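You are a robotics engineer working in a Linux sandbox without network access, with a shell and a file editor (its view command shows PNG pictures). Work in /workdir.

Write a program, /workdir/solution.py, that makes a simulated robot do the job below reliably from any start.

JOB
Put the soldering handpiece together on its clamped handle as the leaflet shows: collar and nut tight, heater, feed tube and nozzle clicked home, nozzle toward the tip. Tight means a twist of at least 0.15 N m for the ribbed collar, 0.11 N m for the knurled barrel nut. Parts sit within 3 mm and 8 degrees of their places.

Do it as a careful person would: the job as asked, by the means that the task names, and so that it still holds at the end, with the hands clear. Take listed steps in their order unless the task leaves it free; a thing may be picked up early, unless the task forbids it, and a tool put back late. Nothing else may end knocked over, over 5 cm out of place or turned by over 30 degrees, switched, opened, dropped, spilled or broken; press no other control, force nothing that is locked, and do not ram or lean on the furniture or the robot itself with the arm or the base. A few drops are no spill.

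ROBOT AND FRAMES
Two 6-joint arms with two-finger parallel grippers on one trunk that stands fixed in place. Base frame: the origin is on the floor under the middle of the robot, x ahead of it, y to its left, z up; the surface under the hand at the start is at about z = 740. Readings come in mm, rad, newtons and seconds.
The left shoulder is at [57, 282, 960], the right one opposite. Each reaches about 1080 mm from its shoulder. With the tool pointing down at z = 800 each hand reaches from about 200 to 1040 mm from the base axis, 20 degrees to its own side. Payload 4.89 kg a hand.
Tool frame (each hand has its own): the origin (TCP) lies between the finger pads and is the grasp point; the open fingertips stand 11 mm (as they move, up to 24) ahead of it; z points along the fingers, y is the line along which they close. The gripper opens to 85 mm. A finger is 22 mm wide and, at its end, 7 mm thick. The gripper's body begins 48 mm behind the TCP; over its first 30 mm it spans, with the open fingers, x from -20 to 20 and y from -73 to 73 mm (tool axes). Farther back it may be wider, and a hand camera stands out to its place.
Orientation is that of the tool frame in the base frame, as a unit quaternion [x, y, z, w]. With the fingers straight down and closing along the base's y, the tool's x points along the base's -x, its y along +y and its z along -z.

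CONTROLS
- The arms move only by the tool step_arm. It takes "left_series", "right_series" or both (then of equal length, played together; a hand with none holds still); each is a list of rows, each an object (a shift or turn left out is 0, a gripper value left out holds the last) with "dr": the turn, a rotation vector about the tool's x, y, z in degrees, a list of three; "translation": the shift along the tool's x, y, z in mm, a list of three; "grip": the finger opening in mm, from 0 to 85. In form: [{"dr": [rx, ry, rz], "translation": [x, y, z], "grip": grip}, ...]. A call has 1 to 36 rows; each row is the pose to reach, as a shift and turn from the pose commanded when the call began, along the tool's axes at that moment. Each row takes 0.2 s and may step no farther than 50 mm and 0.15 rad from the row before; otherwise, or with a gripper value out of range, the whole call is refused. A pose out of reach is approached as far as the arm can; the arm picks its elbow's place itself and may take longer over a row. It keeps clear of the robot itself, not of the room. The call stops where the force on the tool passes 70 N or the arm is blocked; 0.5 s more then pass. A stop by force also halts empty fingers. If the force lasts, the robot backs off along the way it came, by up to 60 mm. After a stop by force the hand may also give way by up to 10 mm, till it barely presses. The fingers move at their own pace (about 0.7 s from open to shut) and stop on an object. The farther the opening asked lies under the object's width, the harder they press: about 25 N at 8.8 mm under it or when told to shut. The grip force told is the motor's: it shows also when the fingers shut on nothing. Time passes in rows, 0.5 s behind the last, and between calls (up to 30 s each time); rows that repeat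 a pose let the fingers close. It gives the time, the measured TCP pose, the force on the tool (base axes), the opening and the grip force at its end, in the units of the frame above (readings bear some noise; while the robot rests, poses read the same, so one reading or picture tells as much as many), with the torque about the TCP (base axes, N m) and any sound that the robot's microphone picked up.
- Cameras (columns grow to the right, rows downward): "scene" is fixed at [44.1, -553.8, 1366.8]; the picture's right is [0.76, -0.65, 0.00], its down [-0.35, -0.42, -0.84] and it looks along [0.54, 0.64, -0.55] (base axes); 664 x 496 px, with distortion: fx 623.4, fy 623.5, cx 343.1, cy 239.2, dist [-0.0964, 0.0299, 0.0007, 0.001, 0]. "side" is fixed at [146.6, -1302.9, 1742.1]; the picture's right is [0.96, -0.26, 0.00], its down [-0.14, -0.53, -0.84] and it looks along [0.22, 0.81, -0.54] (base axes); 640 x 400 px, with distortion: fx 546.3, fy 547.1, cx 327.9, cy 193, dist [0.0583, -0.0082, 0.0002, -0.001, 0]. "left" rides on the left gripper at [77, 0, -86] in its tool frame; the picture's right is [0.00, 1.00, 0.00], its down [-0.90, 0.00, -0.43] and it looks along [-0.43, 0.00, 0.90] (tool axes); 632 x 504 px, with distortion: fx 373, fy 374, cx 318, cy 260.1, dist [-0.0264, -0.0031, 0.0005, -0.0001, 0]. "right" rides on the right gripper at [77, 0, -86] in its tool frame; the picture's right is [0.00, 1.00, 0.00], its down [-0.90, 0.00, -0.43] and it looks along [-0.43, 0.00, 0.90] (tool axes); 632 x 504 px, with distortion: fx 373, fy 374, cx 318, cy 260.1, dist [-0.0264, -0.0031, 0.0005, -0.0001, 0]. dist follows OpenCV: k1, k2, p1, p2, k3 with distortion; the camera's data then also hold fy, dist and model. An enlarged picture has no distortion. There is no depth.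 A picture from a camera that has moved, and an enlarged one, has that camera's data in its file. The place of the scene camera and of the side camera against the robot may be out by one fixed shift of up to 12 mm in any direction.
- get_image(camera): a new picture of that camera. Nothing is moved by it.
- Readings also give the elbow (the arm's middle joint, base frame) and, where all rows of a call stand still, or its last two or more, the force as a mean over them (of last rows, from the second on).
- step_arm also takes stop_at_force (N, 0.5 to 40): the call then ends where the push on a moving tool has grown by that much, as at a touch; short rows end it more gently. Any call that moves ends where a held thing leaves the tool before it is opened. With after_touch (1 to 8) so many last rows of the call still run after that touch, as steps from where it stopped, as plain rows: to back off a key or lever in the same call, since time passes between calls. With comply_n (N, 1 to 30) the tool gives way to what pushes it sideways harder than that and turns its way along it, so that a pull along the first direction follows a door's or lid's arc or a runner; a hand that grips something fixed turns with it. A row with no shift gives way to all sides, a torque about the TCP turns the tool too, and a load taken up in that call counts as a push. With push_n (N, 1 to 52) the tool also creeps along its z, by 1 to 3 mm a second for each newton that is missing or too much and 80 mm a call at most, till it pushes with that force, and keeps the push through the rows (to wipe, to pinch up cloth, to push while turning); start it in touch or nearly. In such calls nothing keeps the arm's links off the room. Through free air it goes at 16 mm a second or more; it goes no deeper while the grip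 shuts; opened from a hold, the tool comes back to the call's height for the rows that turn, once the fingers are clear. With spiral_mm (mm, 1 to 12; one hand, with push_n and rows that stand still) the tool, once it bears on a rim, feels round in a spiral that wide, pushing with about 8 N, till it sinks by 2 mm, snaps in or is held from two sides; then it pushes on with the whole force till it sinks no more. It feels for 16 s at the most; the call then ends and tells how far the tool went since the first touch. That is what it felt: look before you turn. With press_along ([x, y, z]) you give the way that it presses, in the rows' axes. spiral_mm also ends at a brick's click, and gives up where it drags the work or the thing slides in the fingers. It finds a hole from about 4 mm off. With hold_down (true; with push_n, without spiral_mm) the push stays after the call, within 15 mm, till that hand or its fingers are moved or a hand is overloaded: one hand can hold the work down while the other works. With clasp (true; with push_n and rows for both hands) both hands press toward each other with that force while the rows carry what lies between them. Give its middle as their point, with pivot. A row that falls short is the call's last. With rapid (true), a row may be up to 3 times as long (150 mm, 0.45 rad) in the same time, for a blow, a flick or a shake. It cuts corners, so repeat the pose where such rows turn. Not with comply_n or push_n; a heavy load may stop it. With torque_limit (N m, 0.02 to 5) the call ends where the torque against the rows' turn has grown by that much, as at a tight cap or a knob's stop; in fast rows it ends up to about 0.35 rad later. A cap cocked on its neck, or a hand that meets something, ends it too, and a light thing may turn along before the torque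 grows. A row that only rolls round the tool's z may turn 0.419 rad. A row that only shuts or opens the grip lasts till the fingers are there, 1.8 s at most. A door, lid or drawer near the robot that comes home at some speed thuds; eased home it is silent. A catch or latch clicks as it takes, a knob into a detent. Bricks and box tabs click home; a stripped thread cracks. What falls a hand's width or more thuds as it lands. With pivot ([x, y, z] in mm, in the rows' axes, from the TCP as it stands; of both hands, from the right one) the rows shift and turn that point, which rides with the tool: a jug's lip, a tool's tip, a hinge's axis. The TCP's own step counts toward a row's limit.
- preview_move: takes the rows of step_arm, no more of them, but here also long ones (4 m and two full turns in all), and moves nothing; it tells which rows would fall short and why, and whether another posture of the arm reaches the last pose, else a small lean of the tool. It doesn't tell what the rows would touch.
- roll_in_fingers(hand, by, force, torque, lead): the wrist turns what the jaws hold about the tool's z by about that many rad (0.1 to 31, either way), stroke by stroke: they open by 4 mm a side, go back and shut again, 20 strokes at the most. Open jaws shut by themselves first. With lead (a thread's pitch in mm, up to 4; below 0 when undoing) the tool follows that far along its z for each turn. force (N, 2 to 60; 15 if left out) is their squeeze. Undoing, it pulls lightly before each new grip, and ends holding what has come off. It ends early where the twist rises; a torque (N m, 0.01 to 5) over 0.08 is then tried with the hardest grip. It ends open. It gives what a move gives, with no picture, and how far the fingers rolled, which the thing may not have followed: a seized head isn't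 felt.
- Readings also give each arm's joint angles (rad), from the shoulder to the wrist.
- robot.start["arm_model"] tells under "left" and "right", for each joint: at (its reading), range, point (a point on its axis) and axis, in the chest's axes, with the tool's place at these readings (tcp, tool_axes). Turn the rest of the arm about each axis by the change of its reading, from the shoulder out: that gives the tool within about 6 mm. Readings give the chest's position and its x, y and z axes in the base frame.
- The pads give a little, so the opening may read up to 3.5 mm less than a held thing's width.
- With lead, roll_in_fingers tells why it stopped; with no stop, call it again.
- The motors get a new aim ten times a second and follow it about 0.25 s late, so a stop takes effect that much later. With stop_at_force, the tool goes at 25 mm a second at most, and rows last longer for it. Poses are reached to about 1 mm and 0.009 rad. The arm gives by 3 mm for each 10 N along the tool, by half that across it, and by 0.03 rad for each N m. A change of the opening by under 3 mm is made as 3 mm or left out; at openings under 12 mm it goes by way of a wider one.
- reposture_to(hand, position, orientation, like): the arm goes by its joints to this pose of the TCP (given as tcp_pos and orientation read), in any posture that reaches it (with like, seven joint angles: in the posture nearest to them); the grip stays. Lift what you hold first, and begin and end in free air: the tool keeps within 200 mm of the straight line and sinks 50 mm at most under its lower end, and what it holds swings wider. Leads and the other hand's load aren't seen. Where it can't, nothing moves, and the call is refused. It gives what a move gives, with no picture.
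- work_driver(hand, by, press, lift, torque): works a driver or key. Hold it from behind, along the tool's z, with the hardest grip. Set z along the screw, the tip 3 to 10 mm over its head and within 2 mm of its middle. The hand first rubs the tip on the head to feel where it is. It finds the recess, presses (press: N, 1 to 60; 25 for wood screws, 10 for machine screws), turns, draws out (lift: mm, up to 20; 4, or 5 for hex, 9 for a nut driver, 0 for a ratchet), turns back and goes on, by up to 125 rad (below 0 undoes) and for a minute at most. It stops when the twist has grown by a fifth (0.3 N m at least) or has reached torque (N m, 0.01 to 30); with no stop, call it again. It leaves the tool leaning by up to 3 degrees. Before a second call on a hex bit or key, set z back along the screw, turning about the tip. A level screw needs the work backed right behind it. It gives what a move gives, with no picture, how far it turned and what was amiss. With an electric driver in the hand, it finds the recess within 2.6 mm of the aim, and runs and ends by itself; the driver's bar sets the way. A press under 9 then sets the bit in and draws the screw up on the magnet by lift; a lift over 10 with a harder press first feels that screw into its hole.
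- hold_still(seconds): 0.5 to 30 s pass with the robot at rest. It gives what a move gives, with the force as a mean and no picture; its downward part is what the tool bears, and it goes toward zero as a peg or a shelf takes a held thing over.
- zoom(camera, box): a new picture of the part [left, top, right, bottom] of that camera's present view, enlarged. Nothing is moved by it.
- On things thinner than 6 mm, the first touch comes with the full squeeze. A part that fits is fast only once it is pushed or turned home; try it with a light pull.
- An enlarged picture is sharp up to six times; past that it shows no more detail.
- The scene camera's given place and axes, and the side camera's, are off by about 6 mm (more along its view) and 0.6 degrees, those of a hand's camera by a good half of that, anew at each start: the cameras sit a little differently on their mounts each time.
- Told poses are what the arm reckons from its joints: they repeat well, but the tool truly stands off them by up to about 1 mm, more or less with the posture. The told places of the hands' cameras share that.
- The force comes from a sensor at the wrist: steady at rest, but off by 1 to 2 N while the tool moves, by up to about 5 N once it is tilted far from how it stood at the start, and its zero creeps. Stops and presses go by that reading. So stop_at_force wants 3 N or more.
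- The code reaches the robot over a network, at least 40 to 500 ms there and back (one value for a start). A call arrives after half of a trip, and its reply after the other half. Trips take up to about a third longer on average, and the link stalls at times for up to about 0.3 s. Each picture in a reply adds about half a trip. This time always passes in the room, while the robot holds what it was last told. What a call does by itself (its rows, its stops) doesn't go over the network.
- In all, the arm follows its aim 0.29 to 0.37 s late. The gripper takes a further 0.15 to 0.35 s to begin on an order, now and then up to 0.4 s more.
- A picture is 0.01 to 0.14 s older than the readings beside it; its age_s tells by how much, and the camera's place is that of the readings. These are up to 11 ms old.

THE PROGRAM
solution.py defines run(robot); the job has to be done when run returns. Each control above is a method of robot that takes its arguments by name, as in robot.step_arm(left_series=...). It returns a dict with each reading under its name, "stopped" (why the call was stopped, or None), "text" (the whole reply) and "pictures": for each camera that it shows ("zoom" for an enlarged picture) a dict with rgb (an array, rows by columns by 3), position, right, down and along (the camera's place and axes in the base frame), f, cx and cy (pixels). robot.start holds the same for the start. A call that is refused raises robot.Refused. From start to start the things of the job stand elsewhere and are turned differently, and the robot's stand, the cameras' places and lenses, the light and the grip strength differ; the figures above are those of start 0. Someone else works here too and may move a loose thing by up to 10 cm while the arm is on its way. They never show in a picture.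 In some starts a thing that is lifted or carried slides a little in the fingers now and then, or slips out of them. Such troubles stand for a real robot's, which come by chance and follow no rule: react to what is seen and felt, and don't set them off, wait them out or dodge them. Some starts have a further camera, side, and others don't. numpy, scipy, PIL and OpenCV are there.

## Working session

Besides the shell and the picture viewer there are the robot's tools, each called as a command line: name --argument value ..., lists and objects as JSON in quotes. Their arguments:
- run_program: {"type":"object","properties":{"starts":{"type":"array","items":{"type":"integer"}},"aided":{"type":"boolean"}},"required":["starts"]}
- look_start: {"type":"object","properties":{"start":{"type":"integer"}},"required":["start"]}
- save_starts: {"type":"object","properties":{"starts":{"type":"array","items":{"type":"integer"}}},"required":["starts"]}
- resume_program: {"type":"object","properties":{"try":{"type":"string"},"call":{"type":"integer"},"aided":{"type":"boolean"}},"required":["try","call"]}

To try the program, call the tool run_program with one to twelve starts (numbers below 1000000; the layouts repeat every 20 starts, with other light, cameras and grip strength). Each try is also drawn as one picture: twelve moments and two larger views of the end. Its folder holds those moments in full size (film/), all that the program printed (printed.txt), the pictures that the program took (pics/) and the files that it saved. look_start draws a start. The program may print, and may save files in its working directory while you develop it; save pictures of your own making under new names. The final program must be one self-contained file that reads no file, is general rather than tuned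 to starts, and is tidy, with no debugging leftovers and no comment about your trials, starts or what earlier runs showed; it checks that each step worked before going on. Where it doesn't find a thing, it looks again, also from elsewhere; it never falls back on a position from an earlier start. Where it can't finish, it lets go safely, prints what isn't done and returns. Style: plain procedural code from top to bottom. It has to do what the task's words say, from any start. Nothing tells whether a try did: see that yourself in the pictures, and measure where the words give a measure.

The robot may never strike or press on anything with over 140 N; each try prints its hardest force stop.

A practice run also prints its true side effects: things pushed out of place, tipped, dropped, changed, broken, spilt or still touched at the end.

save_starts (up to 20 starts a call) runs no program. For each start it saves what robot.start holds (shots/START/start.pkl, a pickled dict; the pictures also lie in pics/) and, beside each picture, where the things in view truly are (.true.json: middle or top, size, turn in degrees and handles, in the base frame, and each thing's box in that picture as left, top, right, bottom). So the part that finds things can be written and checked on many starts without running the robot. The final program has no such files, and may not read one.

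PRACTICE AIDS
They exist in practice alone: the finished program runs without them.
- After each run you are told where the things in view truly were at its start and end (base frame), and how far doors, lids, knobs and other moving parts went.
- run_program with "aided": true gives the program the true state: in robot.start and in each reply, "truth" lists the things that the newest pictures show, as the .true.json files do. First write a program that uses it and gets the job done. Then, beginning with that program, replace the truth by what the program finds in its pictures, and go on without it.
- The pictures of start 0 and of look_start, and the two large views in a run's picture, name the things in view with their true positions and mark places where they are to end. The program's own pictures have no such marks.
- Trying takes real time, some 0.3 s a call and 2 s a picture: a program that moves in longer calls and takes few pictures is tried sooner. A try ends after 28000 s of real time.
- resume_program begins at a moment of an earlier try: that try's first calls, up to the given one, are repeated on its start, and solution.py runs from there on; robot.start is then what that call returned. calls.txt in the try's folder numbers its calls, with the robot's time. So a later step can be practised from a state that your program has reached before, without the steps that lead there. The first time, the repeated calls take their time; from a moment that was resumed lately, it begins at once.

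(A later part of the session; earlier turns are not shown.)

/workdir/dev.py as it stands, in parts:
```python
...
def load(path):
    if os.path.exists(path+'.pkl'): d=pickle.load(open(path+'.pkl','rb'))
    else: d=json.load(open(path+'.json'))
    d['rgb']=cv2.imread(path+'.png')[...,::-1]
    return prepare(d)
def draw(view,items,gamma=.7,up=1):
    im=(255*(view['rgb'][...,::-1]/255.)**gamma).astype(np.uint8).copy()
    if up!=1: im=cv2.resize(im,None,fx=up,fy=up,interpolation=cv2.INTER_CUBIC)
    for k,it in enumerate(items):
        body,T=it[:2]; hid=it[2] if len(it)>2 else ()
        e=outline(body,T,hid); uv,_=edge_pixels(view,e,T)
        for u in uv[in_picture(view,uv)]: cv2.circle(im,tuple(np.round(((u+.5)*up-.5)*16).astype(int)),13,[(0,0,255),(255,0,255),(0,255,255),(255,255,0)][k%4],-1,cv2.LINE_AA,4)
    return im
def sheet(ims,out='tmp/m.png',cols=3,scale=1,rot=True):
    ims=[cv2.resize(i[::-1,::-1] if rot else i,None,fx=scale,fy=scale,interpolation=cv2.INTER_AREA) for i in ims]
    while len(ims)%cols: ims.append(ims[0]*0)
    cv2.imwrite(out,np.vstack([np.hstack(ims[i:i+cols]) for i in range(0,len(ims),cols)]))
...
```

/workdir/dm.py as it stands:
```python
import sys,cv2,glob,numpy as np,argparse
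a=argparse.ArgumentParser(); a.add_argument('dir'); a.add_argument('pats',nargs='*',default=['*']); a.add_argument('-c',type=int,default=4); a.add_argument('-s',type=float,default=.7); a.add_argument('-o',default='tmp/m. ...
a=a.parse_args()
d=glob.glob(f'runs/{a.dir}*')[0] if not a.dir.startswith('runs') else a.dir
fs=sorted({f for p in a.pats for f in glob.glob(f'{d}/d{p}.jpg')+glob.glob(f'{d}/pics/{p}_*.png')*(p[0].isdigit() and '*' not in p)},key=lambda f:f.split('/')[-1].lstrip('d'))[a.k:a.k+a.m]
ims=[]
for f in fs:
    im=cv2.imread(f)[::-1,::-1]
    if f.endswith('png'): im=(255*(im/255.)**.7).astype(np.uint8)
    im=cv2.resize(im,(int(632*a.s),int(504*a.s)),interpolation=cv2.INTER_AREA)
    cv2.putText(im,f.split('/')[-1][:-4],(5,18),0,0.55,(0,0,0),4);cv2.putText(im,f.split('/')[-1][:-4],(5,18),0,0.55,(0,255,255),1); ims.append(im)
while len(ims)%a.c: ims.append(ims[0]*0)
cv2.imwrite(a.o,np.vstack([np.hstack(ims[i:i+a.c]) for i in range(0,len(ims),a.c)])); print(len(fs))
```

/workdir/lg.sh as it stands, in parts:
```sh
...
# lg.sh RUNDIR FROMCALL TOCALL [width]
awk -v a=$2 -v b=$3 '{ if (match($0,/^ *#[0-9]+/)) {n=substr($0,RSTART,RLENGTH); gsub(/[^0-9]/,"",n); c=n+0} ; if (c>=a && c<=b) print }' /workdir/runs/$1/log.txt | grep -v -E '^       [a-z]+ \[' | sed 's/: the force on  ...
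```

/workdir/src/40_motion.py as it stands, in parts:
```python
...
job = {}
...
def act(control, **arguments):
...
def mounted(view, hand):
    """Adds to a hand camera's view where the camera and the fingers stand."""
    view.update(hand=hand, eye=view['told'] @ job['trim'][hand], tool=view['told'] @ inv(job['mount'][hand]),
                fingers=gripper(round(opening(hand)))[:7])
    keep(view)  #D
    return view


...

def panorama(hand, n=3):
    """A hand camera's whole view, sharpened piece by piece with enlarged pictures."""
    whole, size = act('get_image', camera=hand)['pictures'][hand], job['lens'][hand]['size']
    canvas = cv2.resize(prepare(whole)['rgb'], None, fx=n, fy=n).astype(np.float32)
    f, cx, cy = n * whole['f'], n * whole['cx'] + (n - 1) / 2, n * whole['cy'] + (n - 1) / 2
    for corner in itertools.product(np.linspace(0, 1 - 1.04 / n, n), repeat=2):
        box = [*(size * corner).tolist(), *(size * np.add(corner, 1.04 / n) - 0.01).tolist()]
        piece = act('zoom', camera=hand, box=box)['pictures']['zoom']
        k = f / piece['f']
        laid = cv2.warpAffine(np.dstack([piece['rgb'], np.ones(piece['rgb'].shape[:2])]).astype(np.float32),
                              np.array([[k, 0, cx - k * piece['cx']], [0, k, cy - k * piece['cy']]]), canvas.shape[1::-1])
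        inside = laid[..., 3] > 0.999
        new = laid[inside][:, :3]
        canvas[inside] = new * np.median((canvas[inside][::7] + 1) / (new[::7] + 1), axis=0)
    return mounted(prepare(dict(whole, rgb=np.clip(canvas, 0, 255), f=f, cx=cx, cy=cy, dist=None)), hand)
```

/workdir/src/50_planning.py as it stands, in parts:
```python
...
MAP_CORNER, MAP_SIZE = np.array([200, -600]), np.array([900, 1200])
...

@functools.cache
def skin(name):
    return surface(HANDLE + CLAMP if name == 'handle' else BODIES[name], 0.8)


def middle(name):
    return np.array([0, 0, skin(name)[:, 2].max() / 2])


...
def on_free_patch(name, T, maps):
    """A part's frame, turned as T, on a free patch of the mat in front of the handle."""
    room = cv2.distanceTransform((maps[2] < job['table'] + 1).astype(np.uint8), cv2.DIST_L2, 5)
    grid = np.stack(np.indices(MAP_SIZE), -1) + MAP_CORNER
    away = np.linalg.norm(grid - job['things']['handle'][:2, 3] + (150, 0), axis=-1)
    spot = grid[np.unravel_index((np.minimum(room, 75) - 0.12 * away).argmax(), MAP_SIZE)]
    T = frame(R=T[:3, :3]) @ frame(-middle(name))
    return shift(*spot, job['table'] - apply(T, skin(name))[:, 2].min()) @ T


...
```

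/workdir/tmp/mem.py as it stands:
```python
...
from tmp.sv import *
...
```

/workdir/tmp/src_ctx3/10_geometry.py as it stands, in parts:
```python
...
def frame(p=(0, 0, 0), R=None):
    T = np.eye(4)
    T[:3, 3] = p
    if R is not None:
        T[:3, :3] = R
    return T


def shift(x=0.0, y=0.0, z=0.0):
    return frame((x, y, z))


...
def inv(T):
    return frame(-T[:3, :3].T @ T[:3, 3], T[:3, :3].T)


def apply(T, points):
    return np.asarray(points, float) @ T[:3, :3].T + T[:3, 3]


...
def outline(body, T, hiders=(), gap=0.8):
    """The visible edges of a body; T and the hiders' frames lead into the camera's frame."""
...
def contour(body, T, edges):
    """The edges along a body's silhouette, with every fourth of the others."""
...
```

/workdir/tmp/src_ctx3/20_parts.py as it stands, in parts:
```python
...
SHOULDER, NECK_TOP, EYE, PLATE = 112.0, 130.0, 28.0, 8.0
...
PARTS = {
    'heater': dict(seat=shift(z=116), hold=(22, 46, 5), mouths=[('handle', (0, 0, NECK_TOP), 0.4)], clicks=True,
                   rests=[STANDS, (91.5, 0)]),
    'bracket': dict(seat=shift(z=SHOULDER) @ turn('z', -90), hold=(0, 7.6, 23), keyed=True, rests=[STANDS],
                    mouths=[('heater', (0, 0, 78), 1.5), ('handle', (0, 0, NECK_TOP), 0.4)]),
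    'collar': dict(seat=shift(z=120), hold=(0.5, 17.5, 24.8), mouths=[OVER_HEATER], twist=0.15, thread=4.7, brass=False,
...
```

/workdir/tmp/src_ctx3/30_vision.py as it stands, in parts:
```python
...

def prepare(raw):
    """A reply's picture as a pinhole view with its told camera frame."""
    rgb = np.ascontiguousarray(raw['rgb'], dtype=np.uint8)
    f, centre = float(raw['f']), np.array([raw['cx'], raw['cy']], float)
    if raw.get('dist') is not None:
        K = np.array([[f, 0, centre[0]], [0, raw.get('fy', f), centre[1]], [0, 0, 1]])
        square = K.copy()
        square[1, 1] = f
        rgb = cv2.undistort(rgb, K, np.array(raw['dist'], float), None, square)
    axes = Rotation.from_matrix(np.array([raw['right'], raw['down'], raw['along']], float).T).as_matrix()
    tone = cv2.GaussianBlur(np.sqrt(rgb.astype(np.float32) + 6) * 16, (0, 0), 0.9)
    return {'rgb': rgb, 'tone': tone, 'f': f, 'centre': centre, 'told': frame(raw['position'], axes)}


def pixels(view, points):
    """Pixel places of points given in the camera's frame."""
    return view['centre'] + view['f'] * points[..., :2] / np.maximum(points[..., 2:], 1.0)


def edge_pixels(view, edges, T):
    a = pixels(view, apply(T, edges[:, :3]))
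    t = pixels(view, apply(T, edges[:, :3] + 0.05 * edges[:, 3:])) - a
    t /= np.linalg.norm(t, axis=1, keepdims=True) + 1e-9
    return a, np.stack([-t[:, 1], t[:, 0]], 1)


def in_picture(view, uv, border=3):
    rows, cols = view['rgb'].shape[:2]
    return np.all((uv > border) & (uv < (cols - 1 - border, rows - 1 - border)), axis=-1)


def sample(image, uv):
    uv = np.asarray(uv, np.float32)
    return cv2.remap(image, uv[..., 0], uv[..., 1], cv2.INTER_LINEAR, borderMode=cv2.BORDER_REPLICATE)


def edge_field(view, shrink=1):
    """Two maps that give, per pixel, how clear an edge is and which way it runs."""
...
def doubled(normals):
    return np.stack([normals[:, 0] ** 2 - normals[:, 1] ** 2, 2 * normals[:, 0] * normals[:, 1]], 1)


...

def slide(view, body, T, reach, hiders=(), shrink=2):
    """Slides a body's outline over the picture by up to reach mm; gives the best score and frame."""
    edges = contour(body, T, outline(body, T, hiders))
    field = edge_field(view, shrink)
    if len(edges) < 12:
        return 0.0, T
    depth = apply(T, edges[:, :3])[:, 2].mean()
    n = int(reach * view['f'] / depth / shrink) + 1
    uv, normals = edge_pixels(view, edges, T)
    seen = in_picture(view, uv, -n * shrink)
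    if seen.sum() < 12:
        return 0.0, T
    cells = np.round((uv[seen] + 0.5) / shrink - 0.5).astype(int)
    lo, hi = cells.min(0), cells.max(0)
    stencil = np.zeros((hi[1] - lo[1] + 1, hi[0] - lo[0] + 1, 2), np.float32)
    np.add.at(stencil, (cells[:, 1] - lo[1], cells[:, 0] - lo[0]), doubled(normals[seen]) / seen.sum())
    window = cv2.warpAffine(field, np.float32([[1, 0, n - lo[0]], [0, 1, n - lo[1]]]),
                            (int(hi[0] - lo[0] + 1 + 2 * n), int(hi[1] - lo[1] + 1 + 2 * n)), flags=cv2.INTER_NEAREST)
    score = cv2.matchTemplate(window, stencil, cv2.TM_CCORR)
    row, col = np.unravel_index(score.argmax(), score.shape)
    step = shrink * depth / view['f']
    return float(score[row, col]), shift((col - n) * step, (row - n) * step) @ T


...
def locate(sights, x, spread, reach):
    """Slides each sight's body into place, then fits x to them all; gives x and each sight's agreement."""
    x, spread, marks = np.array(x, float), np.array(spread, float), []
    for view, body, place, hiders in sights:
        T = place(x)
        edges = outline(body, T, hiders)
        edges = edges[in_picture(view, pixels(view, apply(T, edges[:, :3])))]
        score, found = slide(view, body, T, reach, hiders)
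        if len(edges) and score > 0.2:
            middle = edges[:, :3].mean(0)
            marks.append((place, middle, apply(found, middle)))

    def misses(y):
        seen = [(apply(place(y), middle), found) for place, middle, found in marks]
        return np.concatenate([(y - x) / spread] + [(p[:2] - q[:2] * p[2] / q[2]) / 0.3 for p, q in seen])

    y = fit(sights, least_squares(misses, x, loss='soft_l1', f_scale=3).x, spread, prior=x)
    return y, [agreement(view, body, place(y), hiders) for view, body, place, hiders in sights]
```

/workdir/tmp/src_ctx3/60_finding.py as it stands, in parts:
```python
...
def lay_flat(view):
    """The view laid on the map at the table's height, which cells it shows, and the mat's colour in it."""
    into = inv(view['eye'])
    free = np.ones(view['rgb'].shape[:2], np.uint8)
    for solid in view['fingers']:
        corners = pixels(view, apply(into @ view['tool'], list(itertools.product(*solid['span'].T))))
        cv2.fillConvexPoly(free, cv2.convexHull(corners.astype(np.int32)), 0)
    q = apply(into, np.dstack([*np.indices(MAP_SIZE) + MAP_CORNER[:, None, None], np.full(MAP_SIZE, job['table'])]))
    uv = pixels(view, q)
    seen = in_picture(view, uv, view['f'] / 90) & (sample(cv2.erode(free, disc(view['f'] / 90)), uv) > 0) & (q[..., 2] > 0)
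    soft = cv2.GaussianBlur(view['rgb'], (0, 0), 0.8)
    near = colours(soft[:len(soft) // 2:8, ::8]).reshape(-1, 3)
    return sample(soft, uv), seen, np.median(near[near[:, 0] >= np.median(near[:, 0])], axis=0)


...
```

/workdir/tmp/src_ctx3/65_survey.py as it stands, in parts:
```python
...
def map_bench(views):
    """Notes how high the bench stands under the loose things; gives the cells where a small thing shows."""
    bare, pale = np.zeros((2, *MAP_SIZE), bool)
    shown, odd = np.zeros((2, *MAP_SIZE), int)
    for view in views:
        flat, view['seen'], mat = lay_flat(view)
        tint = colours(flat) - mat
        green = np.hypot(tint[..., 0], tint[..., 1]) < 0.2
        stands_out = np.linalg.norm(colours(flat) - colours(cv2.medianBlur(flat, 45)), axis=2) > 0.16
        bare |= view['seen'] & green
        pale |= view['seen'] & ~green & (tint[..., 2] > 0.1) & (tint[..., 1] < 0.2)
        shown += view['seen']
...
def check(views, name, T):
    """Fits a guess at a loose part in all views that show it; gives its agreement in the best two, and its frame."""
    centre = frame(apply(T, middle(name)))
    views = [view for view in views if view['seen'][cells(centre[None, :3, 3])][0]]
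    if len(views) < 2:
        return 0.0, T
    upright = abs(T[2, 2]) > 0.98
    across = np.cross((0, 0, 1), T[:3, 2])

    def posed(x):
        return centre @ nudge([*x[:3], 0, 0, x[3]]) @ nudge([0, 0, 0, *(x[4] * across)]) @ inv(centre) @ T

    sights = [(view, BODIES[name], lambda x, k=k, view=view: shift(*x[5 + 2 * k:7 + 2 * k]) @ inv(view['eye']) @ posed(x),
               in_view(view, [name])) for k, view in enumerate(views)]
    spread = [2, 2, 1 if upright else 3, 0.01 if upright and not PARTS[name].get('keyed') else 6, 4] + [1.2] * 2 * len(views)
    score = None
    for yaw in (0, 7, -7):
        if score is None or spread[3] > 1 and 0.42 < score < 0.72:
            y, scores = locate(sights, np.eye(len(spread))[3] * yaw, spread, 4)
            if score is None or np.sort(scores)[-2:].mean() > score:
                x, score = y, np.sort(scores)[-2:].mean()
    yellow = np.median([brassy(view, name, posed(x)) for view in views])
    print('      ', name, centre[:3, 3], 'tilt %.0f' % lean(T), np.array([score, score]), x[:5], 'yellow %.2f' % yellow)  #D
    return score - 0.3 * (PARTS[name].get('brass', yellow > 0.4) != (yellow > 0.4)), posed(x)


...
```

```bash
cd /workdir && for s in 40 43 44 46 47 49 50; do echo "== $s"; grep -v '^      ' runs/017_start$s/log.txt | grep -A3 '^way bracket' | grep -v -E '^watch|^--' | cut -c1-150 | sed 's/step_arm//; s/_series//; s/stop_at_force/F/' | head -12; done; grep -h -i -E 'slid|slip|trouble|moved' runs/017_start44/*.txt runs/017_start49/*.txt | grep -v 'slid?' | sort | uniq -c | head; ls runs/017_start44 | grep -v -E '^[dvs][0-9]'
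```

```text
== 40
way bracket fit right 3.4 slant 30 30 [-9.9  -0.   26.31] 37 34
confirm bracket 0.94 [ 0.12 -0.54  0.06]
   #119 t=260  {'right': 5, 'F': 5} [475.9, -24.4, 767.1] F [-0.7, -1.4, 1.3] w 37.2 | 
== 43
way bracket fit right 2.7 slant 25 25 [ 7.61  0.   26.46] 37 28
confirm bracket 0.85 [1.87 1.02 0.17]
   #118 t=260  {'right': 5, 'F': 5} [468.3, 188.8, 767.7] F [-0.2, 1.0, -0.6] w 37.7 | 
way bracket fit right 2.5 slant 30 30 [ 9.9   0.   25.31] 37 31
confirm bracket 0.77 [ 0.81 -0.7   1.78]
   #146 t=349  {'right': 5, 'F': 5} [407.8, 126.4, 767.5] F [0.0, 1.5, -0.3] w 36.7 | 
== 44
way bracket fit left 3.5 slant 30 30 [-9.9   0.   26.31] 37 34
confirm bracket 0.92 [-0.3  -0.63  0.39]
   #116 t=222  {'left': 5, 'F': 5} [676.4, 47.9, 767.5] F [-0.4, -0.8, -0.7] w 36.8 | 
   #119 t=226  {'left': 34} [675.7, 48.1, 943.5] F [0.0, -0.2, -1.6] w 0.0 | stopped in row 5 (left hand): the held thing left the tool
== 46
way bracket fit left 3.3 slant 30 30 [-9.9   0.   26.31] 37 34
confirm bracket 0.86 [1.19 1.96 0.46]
   #115 t=241  {'left': 5, 'F': 5} [679.1, 67.9, 767.7] F [-0.7, -1.0, 0.6] w 36.9 | 
== 47
way bracket stage right 0.9 slant 0 0 [ 3.    0.   24.82] 37 37
confirm bracket 0.86 [ 1.24  0.01 -0.  ]
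   #120 t=278  {'right': 5, 'F': 5} [669.1, 7.8, 764.2] F [-0.3, 0.3, -0.3] w 36.9 | 
   #124 t=290  {'right': 6, 'F': 3} [412.0, 33.2, 768.1] F [-0.5, 0.2, 0.0] w 23.1 | 
way bracket fit right 2.7 slant 25 25 [ 7.61  0.   26.46] 37 28
confirm bracket 0.62 [ 0.91 -0.35  0.29]
   #132 t=325  {'right': 5, 'F': 5} [408.6, 27.1, 766.9] F [-0.2, -0.8, 0.2] w 37.2 | 
way bracket fit right 2.7 slant 25 25 [ 7.61  0.   26.46] 37 28
confirm bracket 0.64 [ 1.02 -0.57  6.97]
   #161 t=429  {'right': 5, 'F': 5} [409.2, 26.7, 767.8] F [-0.4, -0.6, 0.3] w 36.9 | 
way bracket fit right 2.7 slant 25 25 [ 7.61  0.   26.46] 37 28
confirm bracket 0.86 [ 1.04 -0.45  7.98]
== 49
way bracket stage right 1.0 slant 0 0 [ 0.   -0.   26.32] 37 37
confirm bracket 0.70 [ 2.68 -0.9  -0.57]
   #112 t=219  {'right': 5, 'F': 5} [548.3, -204.3, 764.4] F [0.2, -0.9, 0.3] w 37.5 | 
   #115 t=223  {'right': 24} [548.1, -204.5, 858.7] F [0.6, -1.2, -0.1] w 0.0 | stopped in row 3 (right hand): the held thing left the 
way bracket stage right 1.0 slant 0 0 [ 0.   -0.   26.32] 37 37
confirm bracket 0.66 [ 2.24 -1.11  0.23]
   #179 t=324  {'right': 5, 'F': 5} [546.5, -203.8, 764.7] F [1.3, -0.5, 0.1] w 37.3 | 
   #184 t=336  {'right': 6, 'F': 3} [411.6, 30.0, 770.2] F [0.0, -1.2, 0.5] w 22.3 | 
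way bracket fit left 2.7 slant 25 25 [ 7.61 -0.   26.46] 37 28
confirm bracket 0.86 [-0.64  1.23 -0.31]
   #195 t=370  {'left': 5, 'F': 5} [405.5, 32.5, 767.0] F [0.9, 0.7, -0.8] w 37.5 | 
   #198 t=375  {'left': 21} [421.8, 32.5, 1060.0] F [0.5, 0.8, -1.1] w 0.0 | stopped in row 10 (left hand): the held thing left the too
== 50
way bracket fit left 3.0 slant 25 25 [-7.61 -0.   26.46] 37 28
confirm bracket 0.84 [-0.16 -1.08 -0.22]
   #119 t=221  {'left': 5, 'F': 5} [504.5, -24.3, 768.4] F [0.0, 0.6, 0.1] w 36.9 | 
      1 #115 Setback: the bracket slipped out of the fingers.
      1 #119 Setback: the bracket slipped out of the fingers.
      1 #198 Setback: the bracket slipped out of the fingers.
      3 Setback: the bracket slipped out of the fingers.
calls.txt
film
film.png
log.txt
pics
printed.txt
solution.py
```

```bash
cd /workdir && ls runs/017_start44/pics | sed -n '150,175p' | tr '\n' ' '; cat > tmp/g2.py <<'E'
from dev import *
d='runs/017_start44'
fs=sorted(glob.glob(d+'/pics/*.json'))
ims=[]
for f in fs:
    if 'true' in f or 'zoom' not in f: continue
    n=int(f.split('/')[-1][:3])
    if not 100<n<200: continue
    v=load(f[:-5]); uv=pixels(v,apply(inv(v['told']),np.array([653,64,749.])))
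    if in_picture(v,uv,60):
        x,y=uv.astype(int); im=cv2.copyMakeBorder(draw(v,[]),150,150,150,150,0)[y+30:y+270,x+30:x+270]
        ims.append(cv2.resize(im,None,fx=1.6,fy=1.6,interpolation=cv2.INTER_CUBIC))
sheet(ims[:8],cols=4)
E
./py tmp/g2.py
```

```text
156_zoom.png 157_zoom.json 157_zoom.png 159_zoom.json 159_zoom.png 160_zoom.json 160_zoom.png 161_zoom.json 161_zoom.png 162_zoom.json 162_zoom.png 163_zoom.json 163_zoom.png 164_zoom.json 164_zoom.png 165_right.json 165_right.png 166_zoom.json 166_zoom.png 167_zoom.json 167_zoom.png 168_zoom.json 168_zoom.png 169_zoom.json 169_zoom.png 170_zoom.json 
```

View /workdir/tmp/m.png

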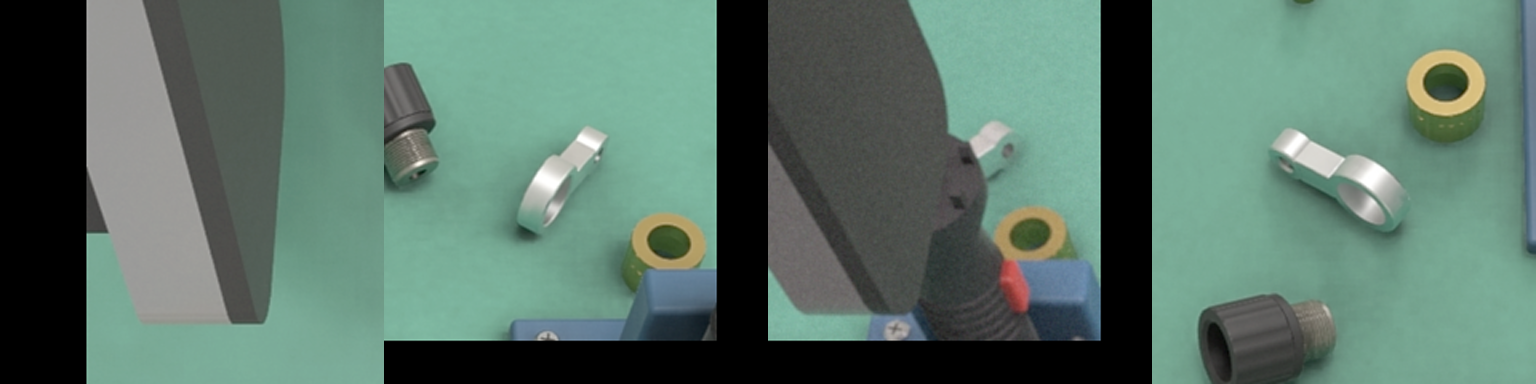

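```bash
cd /workdir && ls runs/017_start43 | grep -E '^d1[1-5]' | tr '\n' ' '; ls runs/017_start47 | grep -E '^d1[2-9]' | tr '\n' ' '; python3 dm.py runs/017_start43 '116*' '124*' '125*' '152*' -c 4 -s 0.7 -o tmp/a.png; python3 dm.py runs/017_start47 '130*' '138*' '139*' '167*' -c 4 -s 0.7 -o tmp/b.png; python3 -c "
import cv2,numpy as np
cv2.imwrite('tmp/m.png',np.vstack([cv2.imread('tmp/a.png'),cv2.imread('tmp/b.png')]))"
```

```text
d113_exam.jpg d116_pick.jpg d124_gauge.jpg d125_gauge.jpg d144_pick.jpg d152_gauge.jpg d153_gauge.jpg d155_gauge.jpg d156_gauge.jpg d158_gauge.jpg d159_gauge.jpg d130_pick.jpg d138_gauge.jpg d139_gauge.jpg d141_gauge.jpg d142_gauge.jpg d159_pick.jpg d167_gauge.jpg d168_gauge.jpg d186_pick.jpg d194_gauge.jpg d195_gauge.jpg d197_gauge.jpg d198_gauge.jpg 4
4
```

View /workdir/tmp/m.png

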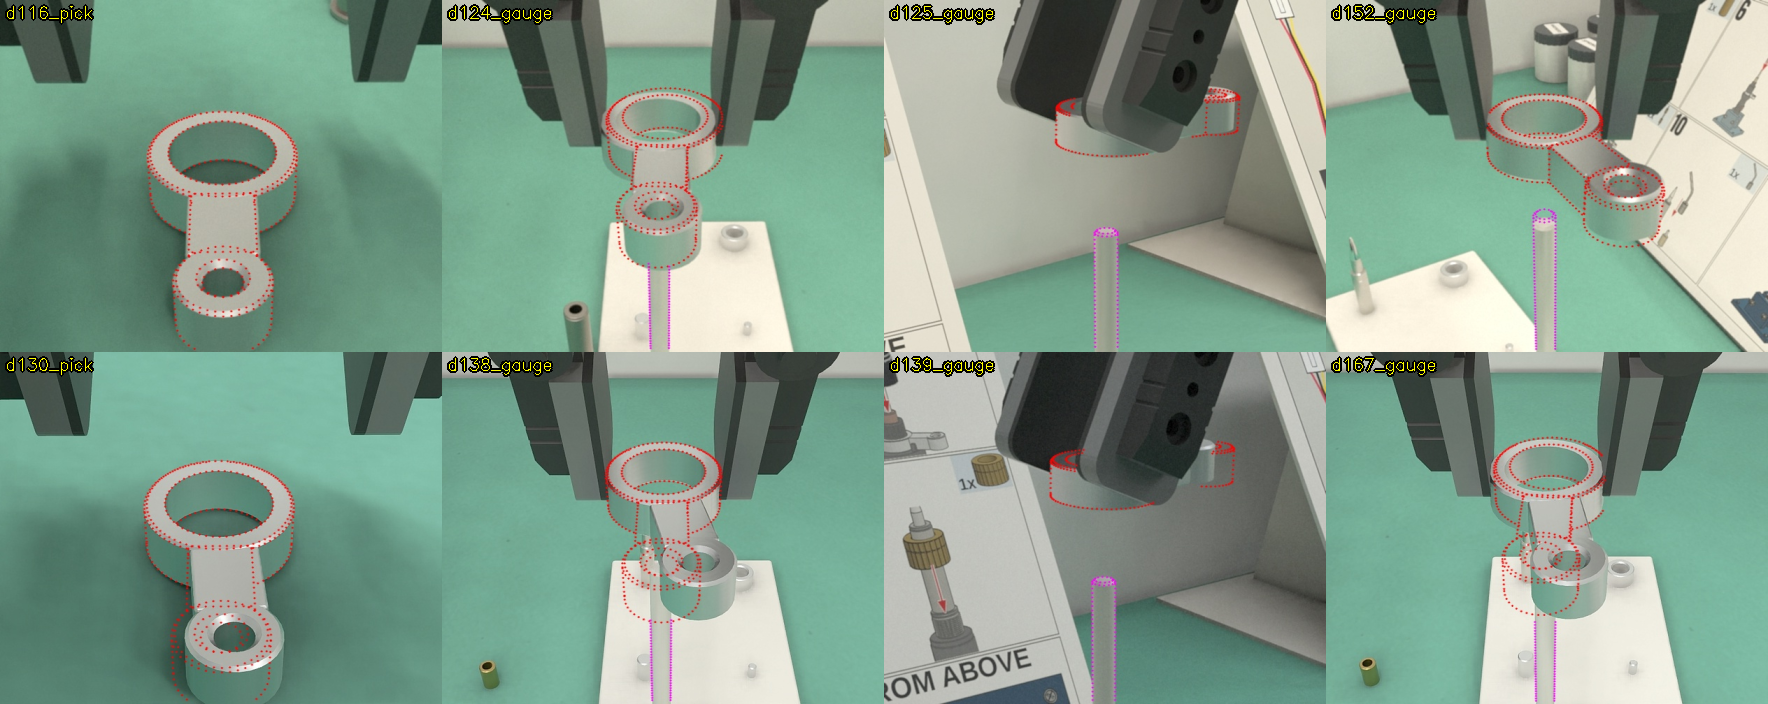

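```bash
cd /workdir && cp -r src tmp/src_ctx4 && grep -h '^calibrated' runs/017_start*/log.txt | awk '{for(i=1;i<=NF;i++) if ($i ~ /^7[34][0-9]\.[0-9]* *\]?$/) printf "%s ", $i}'; echo; cat tmp/mem.py tmp/f8.py tmp/sv.py tmp/p2.py
```

```text
740.11] 739.99] 740.25] 740.08] 739.6 740.09] 740.99] 740.12] 740.26] 740.7 739.36] 740.29] 740.99] 740.51] 740.2 739.85] 740.14] 740.92] 739.82] 740.38] 740.2 741.23] 740.33] 740.5 
import resource,time
from tmp.sv import *
import io,contextlib
rss('import')
views=survey_data(20); job['loose']=list(PARTS); job['bumps']=[]; rss('views')
spots=map_bench(views); rss('map')
import cProfile,pstats
pr=cProfile.Profile(); pr.enable()
with contextlib.redirect_stdout(io.StringIO()): recognise(views,spots)
pr.disable(); rss('rec'); pstats.Stats(pr).sort_stats('cumtime').print_stats(18)
from tmp.sv import *
import sys,builtins,io,contextlib
for s in map(int,sys.argv[1:]):
    views=survey_data(s); t=time.process_time(); job['loose']=list(PARTS)
    buf=io.StringIO()
    with contextlib.redirect_stdout(buf): recognise(views,map_bench(views))
    open(f'tmp/rec{s}.txt','w').write(buf.getvalue())
    tr=truth(s); sc={l.split()[1]:l.split()[2] for l in buf.getvalue().splitlines() if l.startswith('found')}
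    print(s,'%.0fs'%(time.process_time()-t),job['left_end'],' | '.join('%s %s d%.0f t%.0f'%(n[:4],sc[n],np.linalg.norm(apply(job['things'][n],middle(n))[:2]-tr[n]['centre'][:2]),lean(job['things'][n])) if n in job['things'] else n+' MISSING' for n in PARTS),flush=True)
    pickle.dump(dict(job),open(f'tmp/job{s}.pkl','wb'))
from dev import *
import dev,time
TRUE = {'heater': 'ceramic heater', 'bracket': 'feed bracket', 'collar': 'ribbed collar', 'spacer': 'brass spacer', 'tip': 'soldering tip',
        'barrel': 'steel barrel', 'nut': 'knurled barrel nut', 'tube': 'feed tube', 'nozzle': 'bent nozzle'}
STARTS=(20,23,24,25,26,28,31,32,34,35,36)
def survey_data(s):
    d=f'runs/016_start{s}'; restore(d+'/s033*'); views=[]
    for k in (0,1):
        for h in HANDS:
            v=pickle.load(open(f'{d}/p{k}_{h}.pkl','rb')); rgb=cv2.imread(f'{d}/p{k}_{h}.png')[...,::-1].copy()
            v.update(rgb=rgb,tone=cv2.GaussianBlur(np.sqrt(rgb.astype(np.float32) + 6) * 16, (0, 0), 0.9)); views.append(v)
    return views
def truth(s):
    th={}
    for f in glob.glob(f'shots/{s%20}/pics/*.true.json'):
        for t in json.load(open(f))['things']: th[t['name']]=t
    return {n:th[t] for n,t in TRUE.items() if t in th}
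from tmp.sv import *
import sys
def desc(w): return '%s c%.1f sl %.0f/%.0f op %d/%d yaw %.0f'%(w['hand'][0],w['cost'],slant(w['start']@w['grasp']),slant(w['goal']@w['grasp']),w['open_to_take'],w['open_to_leave'],heading(-(w['goal']@w['grasp'])[:3,0])) if w else 'NONE'
for s in map(int,sys.argv[1:]):
    job.update(pickle.load(open(f'tmp/job{s}.pkl','rb'))); print(s,job['things']['handle'][:3,3])
    for n in PARTS:
        t=time.time(); maps=relief(n); at=job['things'][n]
        w=plan_fitting(n,at,maps); out=desc(w)
        if not w:
            w=plan_staging(n,at,maps); out+=' stage: '+desc(w)
            if w: out+=' at %s then '%w['goal'][:2,3]+desc(plan_fitting(n,w['goal'],maps))
        print('   %-8s %.0fs'%(n,time.time()-t),out,flush=True)
        job['things'][n]=job['things']['handle']@PARTS[n]['seat']
```

```bash
cd /workdir && python3 - <<'E'
import re
def sub(path, old, new, count=1):
    s=open(path).read()
    assert s.count(old)>=1, (path, old[:60])
    open(path,'w').write(s.replace(old,new,count))
def cut(path, a, b, new):
    s=open(path).read(); i=s.index(a); j=s.index(b,i) if b else len(s)
    open(path,'w').write(s[:i]+new+s[j:])
open('tmp/ed.py','w').write('''
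def sub(path, old, new, count=1):
    path='/workdir/src/'+path if '/' not in path else path
    s=open(path).read()
    assert s.count(old)>=1, (path, old[:60])
    open(path,'w').write(s.replace(old,new,count))
def cut(path, a, b, new):
    path='/workdir/src/'+path if '/' not in path else path
    s=open(path).read(); i=s.index(a); j=s.index(b,i) if b else len(s)
    open(path,'w').write(s[:i]+new+s[j:])
''')
V='src/30_vision.py'
sub(V,"""def prepare(raw):""",'''def tones(rgb):
    """A picture smoothed, with its dark parts raised."""
    return cv2.GaussianBlur(cv2.LUT(rgb, np.sqrt(np.arange(6, 262, dtype=np.float32)) * 16), (0, 0), 0.9)


def prepare(raw):''')
sub(V,"""    tone = cv2.GaussianBlur(np.sqrt(rgb.astype(np.float32) + 6) * 16, (0, 0), 0.9)
    return {'rgb': rgb, 'tone': tone, 'f': f, 'centre': centre, 'told': frame(raw['position'], axes)}
""","""    return {'rgb': rgb, 'tone': tones(rgb), 'f': f, 'centre': centre, 'told': frame(raw['position'], axes)}


def excerpt(view, point, radius):
    \"\"\"The part of a view that lies round a point.\"\"\"
    q = apply(inv(view['eye']), point)
    left, top, right, bottom = np.maximum(0, [pixels(view, q) + s * radius * view['f'] / q[2] for s in (-1, 1)]).astype(int).ravel()
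    rgb = view['rgb'][top:bottom, left:right]
    return dict({key: view[key] for key in ('f', 'eye', 'tool', 'fingers')},
                rgb=rgb, tone=tones(rgb), centre=view['centre'] - (left, top))
""")
cut(V,"def slide(view","@functools.cache\ndef rough_outline",'''def slider(view, body, T, reach, hiders=()):
    """A function that gives a body's agreement with the picture for a table of shifts of up to reach mm."""
    edges = contour(body, T, outline(body, T, hiders))
    uv, normals = edge_pixels(view, edges, T)
    seen = in_picture(view, uv, 0)
    if seen.sum() < 12:
        return lambda shifts: np.zeros(shifts.shape[:2])
    centre = apply(T, edges[seen, :3]).mean(0)
    n = int(reach * view['f'] / centre[2] / 2) + 2
    cells = np.round((uv[seen] + 0.5) / 2 - 0.5).astype(int)
    lo, hi = cells.min(0), cells.max(0)
    stencil = np.zeros((hi[1] - lo[1] + 1, hi[0] - lo[0] + 1, 2), np.float32)
    np.add.at(stencil, (cells[:, 1] - lo[1], cells[:, 0] - lo[0]), doubled(normals[seen]) / max(seen.sum(), 40))
    window = cv2.warpAffine(edge_field(view, 2), np.float32([[1, 0, n - lo[0]], [0, 1, n - lo[1]]]),
                            (int(hi[0] - lo[0] + 1 + 2 * n), int(hi[1] - lo[1] + 1 + 2 * n)), flags=cv2.INTER_NEAREST)
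    scores = cv2.matchTemplate(window, stencil, cv2.TM_CCORR)
    return lambda shifts: sample(scores, (pixels(view, centre + shifts) - pixels(view, centre)) / 2 + n)


def slide(view, body, T, reach, hiders=()):
    """Slides a body's outline over the picture, the less the better; gives the best score and frame."""
    ticks = np.arange(-reach, reach + 0.1, 0.125 if reach < 8 else 0.25)
    shifts = np.dstack(np.meshgrid(ticks, ticks, 0))
    scores = slider(view, body, T, reach, hiders)(shifts) - 0.08 * (shifts ** 2).sum(2) / reach ** 2
    return float(scores.max()), frame(shifts.reshape(-1, 3)[scores.argmax()]) @ T


''')
sub(V,"@functools.cache\ndef rough_outline","@functools.lru_cache(600)\ndef rough_outline")
sub(V,"score > 0.2:","score > 0.3:")
M='src/40_motion.py'
cut(M,"def panorama",None,'''def panorama(hand, n=3):
    """A hand camera's whole view, sharpened piece by piece with enlarged pictures."""
    whole, size = act('get_image', camera=hand)['pictures'][hand], job['lens'][hand]['size']
    canvas = cv2.resize(prepare(whole)['rgb'], None, fx=n, fy=n)
    f, cx, cy = n * whole['f'], n * whole['cx'] + (n - 1) / 2, n * whole['cy'] + (n - 1) / 2
    for corner in itertools.product(np.linspace(0, 1 - 1.04 / n, n), repeat=2):
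        box = [*(size * corner).tolist(), *(size * np.add(corner, 1.04 / n) - 0.01).tolist()]
        piece = act('zoom', camera=hand, box=box)['pictures']['zoom']
        k = f / piece['f']
        laid = cv2.warpAffine(cv2.cvtColor(np.uint8(piece['rgb']), cv2.COLOR_RGB2RGBA),
                              np.array([[k, 0, cx - k * piece['cx']], [0, k, cy - k * piece['cy']]]), canvas.shape[1::-1])
        inside = laid[..., 3] == 255
        new = laid[inside][:, :3]
        gain = np.median((canvas[inside][::7] + 1.0) / (new[::7] + 1.0), axis=0)
        canvas[inside] = np.minimum(new * gain + 0.5, 255)
    view = mounted(prepare(dict(whole, rgb=canvas, f=f, cx=cx, cy=cy, dist=None)), hand)
    edge_field(view, n)
    del view['tone']
    return view
''')
F='src/60_finding.py'
sub(F,"""    q = apply(into, np.dstack([*np.indices(MAP_SIZE) + MAP_CORNER[:, None, None], np.full(MAP_SIZE, job['table'])]))
    uv = pixels(view, q)
""","""    x, y = (np.float32(np.outer(np.arange(MAP_SIZE[k]), into[:3, k])) for k in (0, 1))
    q = x[:, None] + y + np.float32(apply(into, (*MAP_CORNER, job['table'])))
    uv = pixels({key: np.float32(view[key]) for key in ('f', 'centre')}, q)
""")
S='src/65_survey.py'
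sub(S,"shown, odd = np.zeros((2, *MAP_SIZE), int)","shown, odd = np.zeros((2, *MAP_SIZE), np.uint8)")
sub(S,"""    views = [view for view in views if view['seen'][cells(centre[None, :3, 3])][0]]
""","""    views = [excerpt(view, centre[:3, 3], middle(name)[2] + 40) for view in views if view['seen'][cells(centre[None, :3, 3])][0]]
""")
sub(S,"""    return score - 0.3 * (PARTS[name].get('brass', yellow > 0.4) != (yellow > 0.4)), posed(x)
""","""    gaps = apply(posed(x), skin(name))[:, 2].min() - job['table'] - np.array([0, PLATE])
    gap = gaps[np.abs(gaps).argmin()]
    return score - 0.3 * (PARTS[name].get('brass', yellow > 0.4) != (yellow > 0.4)), shift(z=-gap * (gap < 3.5)) @ posed(x)
""")
P='src/50_planning.py'
sub(P,"""    grid = np.stack(np.indices(MAP_SIZE), -1) + MAP_CORNER
    away = np.linalg.norm(grid - job['things']['handle'][:2, 3] + (150, 0), axis=-1)
    spot = grid[np.unravel_index((np.minimum(room, 75) - 0.12 * away).argmax(), MAP_SIZE)]
""","""    x, y = job['things']['handle'][:2, 3] - (150, 0) - MAP_CORNER
    away = np.hypot(np.arange(MAP_SIZE[0])[:, None] - x, np.arange(MAP_SIZE[1]) - y)
    spot = np.unravel_index((np.minimum(room, 75) - 0.12 * away).argmax(), MAP_SIZE) + MAP_CORNER
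""")
sub('tmp/sv.py',"v.update(rgb=rgb,tone=cv2.GaussianBlur(np.sqrt(rgb.astype(np.float32) + 6) * 16, (0, 0), 0.9)); views.append(v)","v.update(rgb=rgb,tone=tones(rgb)); edge_field(v,3); del v['tone']; views.append(v)")
E
./py tmp/mem.py 2>&1 | head -34 | cut -c1-150
```

```text
import peak 94 now 94 cpu 1.2
views peak 218 now 163 cpu 3.4
map peak 233 now 223 cpu 6.1
rec peak 233 now 227 cpu 44.2
         5643256 function calls (5642553 primitive calls) in 37.921 seconds

   Ordered by: cumulative time
   List reduced from 421 to 18 due to restriction <18>

   ncalls  tottime  percall  cumtime  percall filename:lineno(function)
        1    0.008    0.008   37.921   37.921 /workdir/src/65_survey.py:101(recognise)
        9    0.485    0.054   21.109    2.345 /workdir/src/65_survey.py:52(guesses)
    10764    3.235    0.000   18.635    0.002 /workdir/src/30_vision.py:118(sweep)
       36    0.010    0.000   16.673    0.463 /workdir/src/65_survey.py:73(check)
       40    0.008    0.000   16.272    0.407 /workdir/src/30_vision.py:186(locate)
     2482    0.386    0.000   10.465    0.004 /workdir/src/10_geometry.py:141(outline)
    18686    6.521    0.000    9.508    0.001 /workdir/src/10_geometry.py:85(hides)
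     1439    0.035    0.000    8.537    0.006 /workdir/src/30_vision.py:109(rough_outline)
       40    0.310    0.008    8.216    0.205 /workdir/src/30_vision.py:153(fit)
     1737    0.312    0.000    4.911    0.003 /workdir/src/10_geometry.py:150(contour)
     3831    0.962    0.000    3.879    0.001 /workdir/src/10_geometry.py:111(solid_edges)
    14739    3.554    0.000    3.554    0.000 {remap}
   161232    3.439    0.000    3.439    0.000 {method 'reduce' of 'numpy.ufunc' objects}
      149    0.014    0.000    2.866    0.019 /workdir/src/30_vision.py:72(agreement)
    27265    0.282    0.000    2.806    0.000 /workdir/src/65_survey.py:85(<lambda>)
      149    0.020    0.000    2.705    0.018 /workdir/src/30_vision.py:101(slide)
      149    0.020    0.000    2.549    0.017 /workdir/src/30_vision.py:82(slider)
   124019    2.203    0.000    2.262    0.000 /workdir/src/10_geometry.py:30(apply)
```

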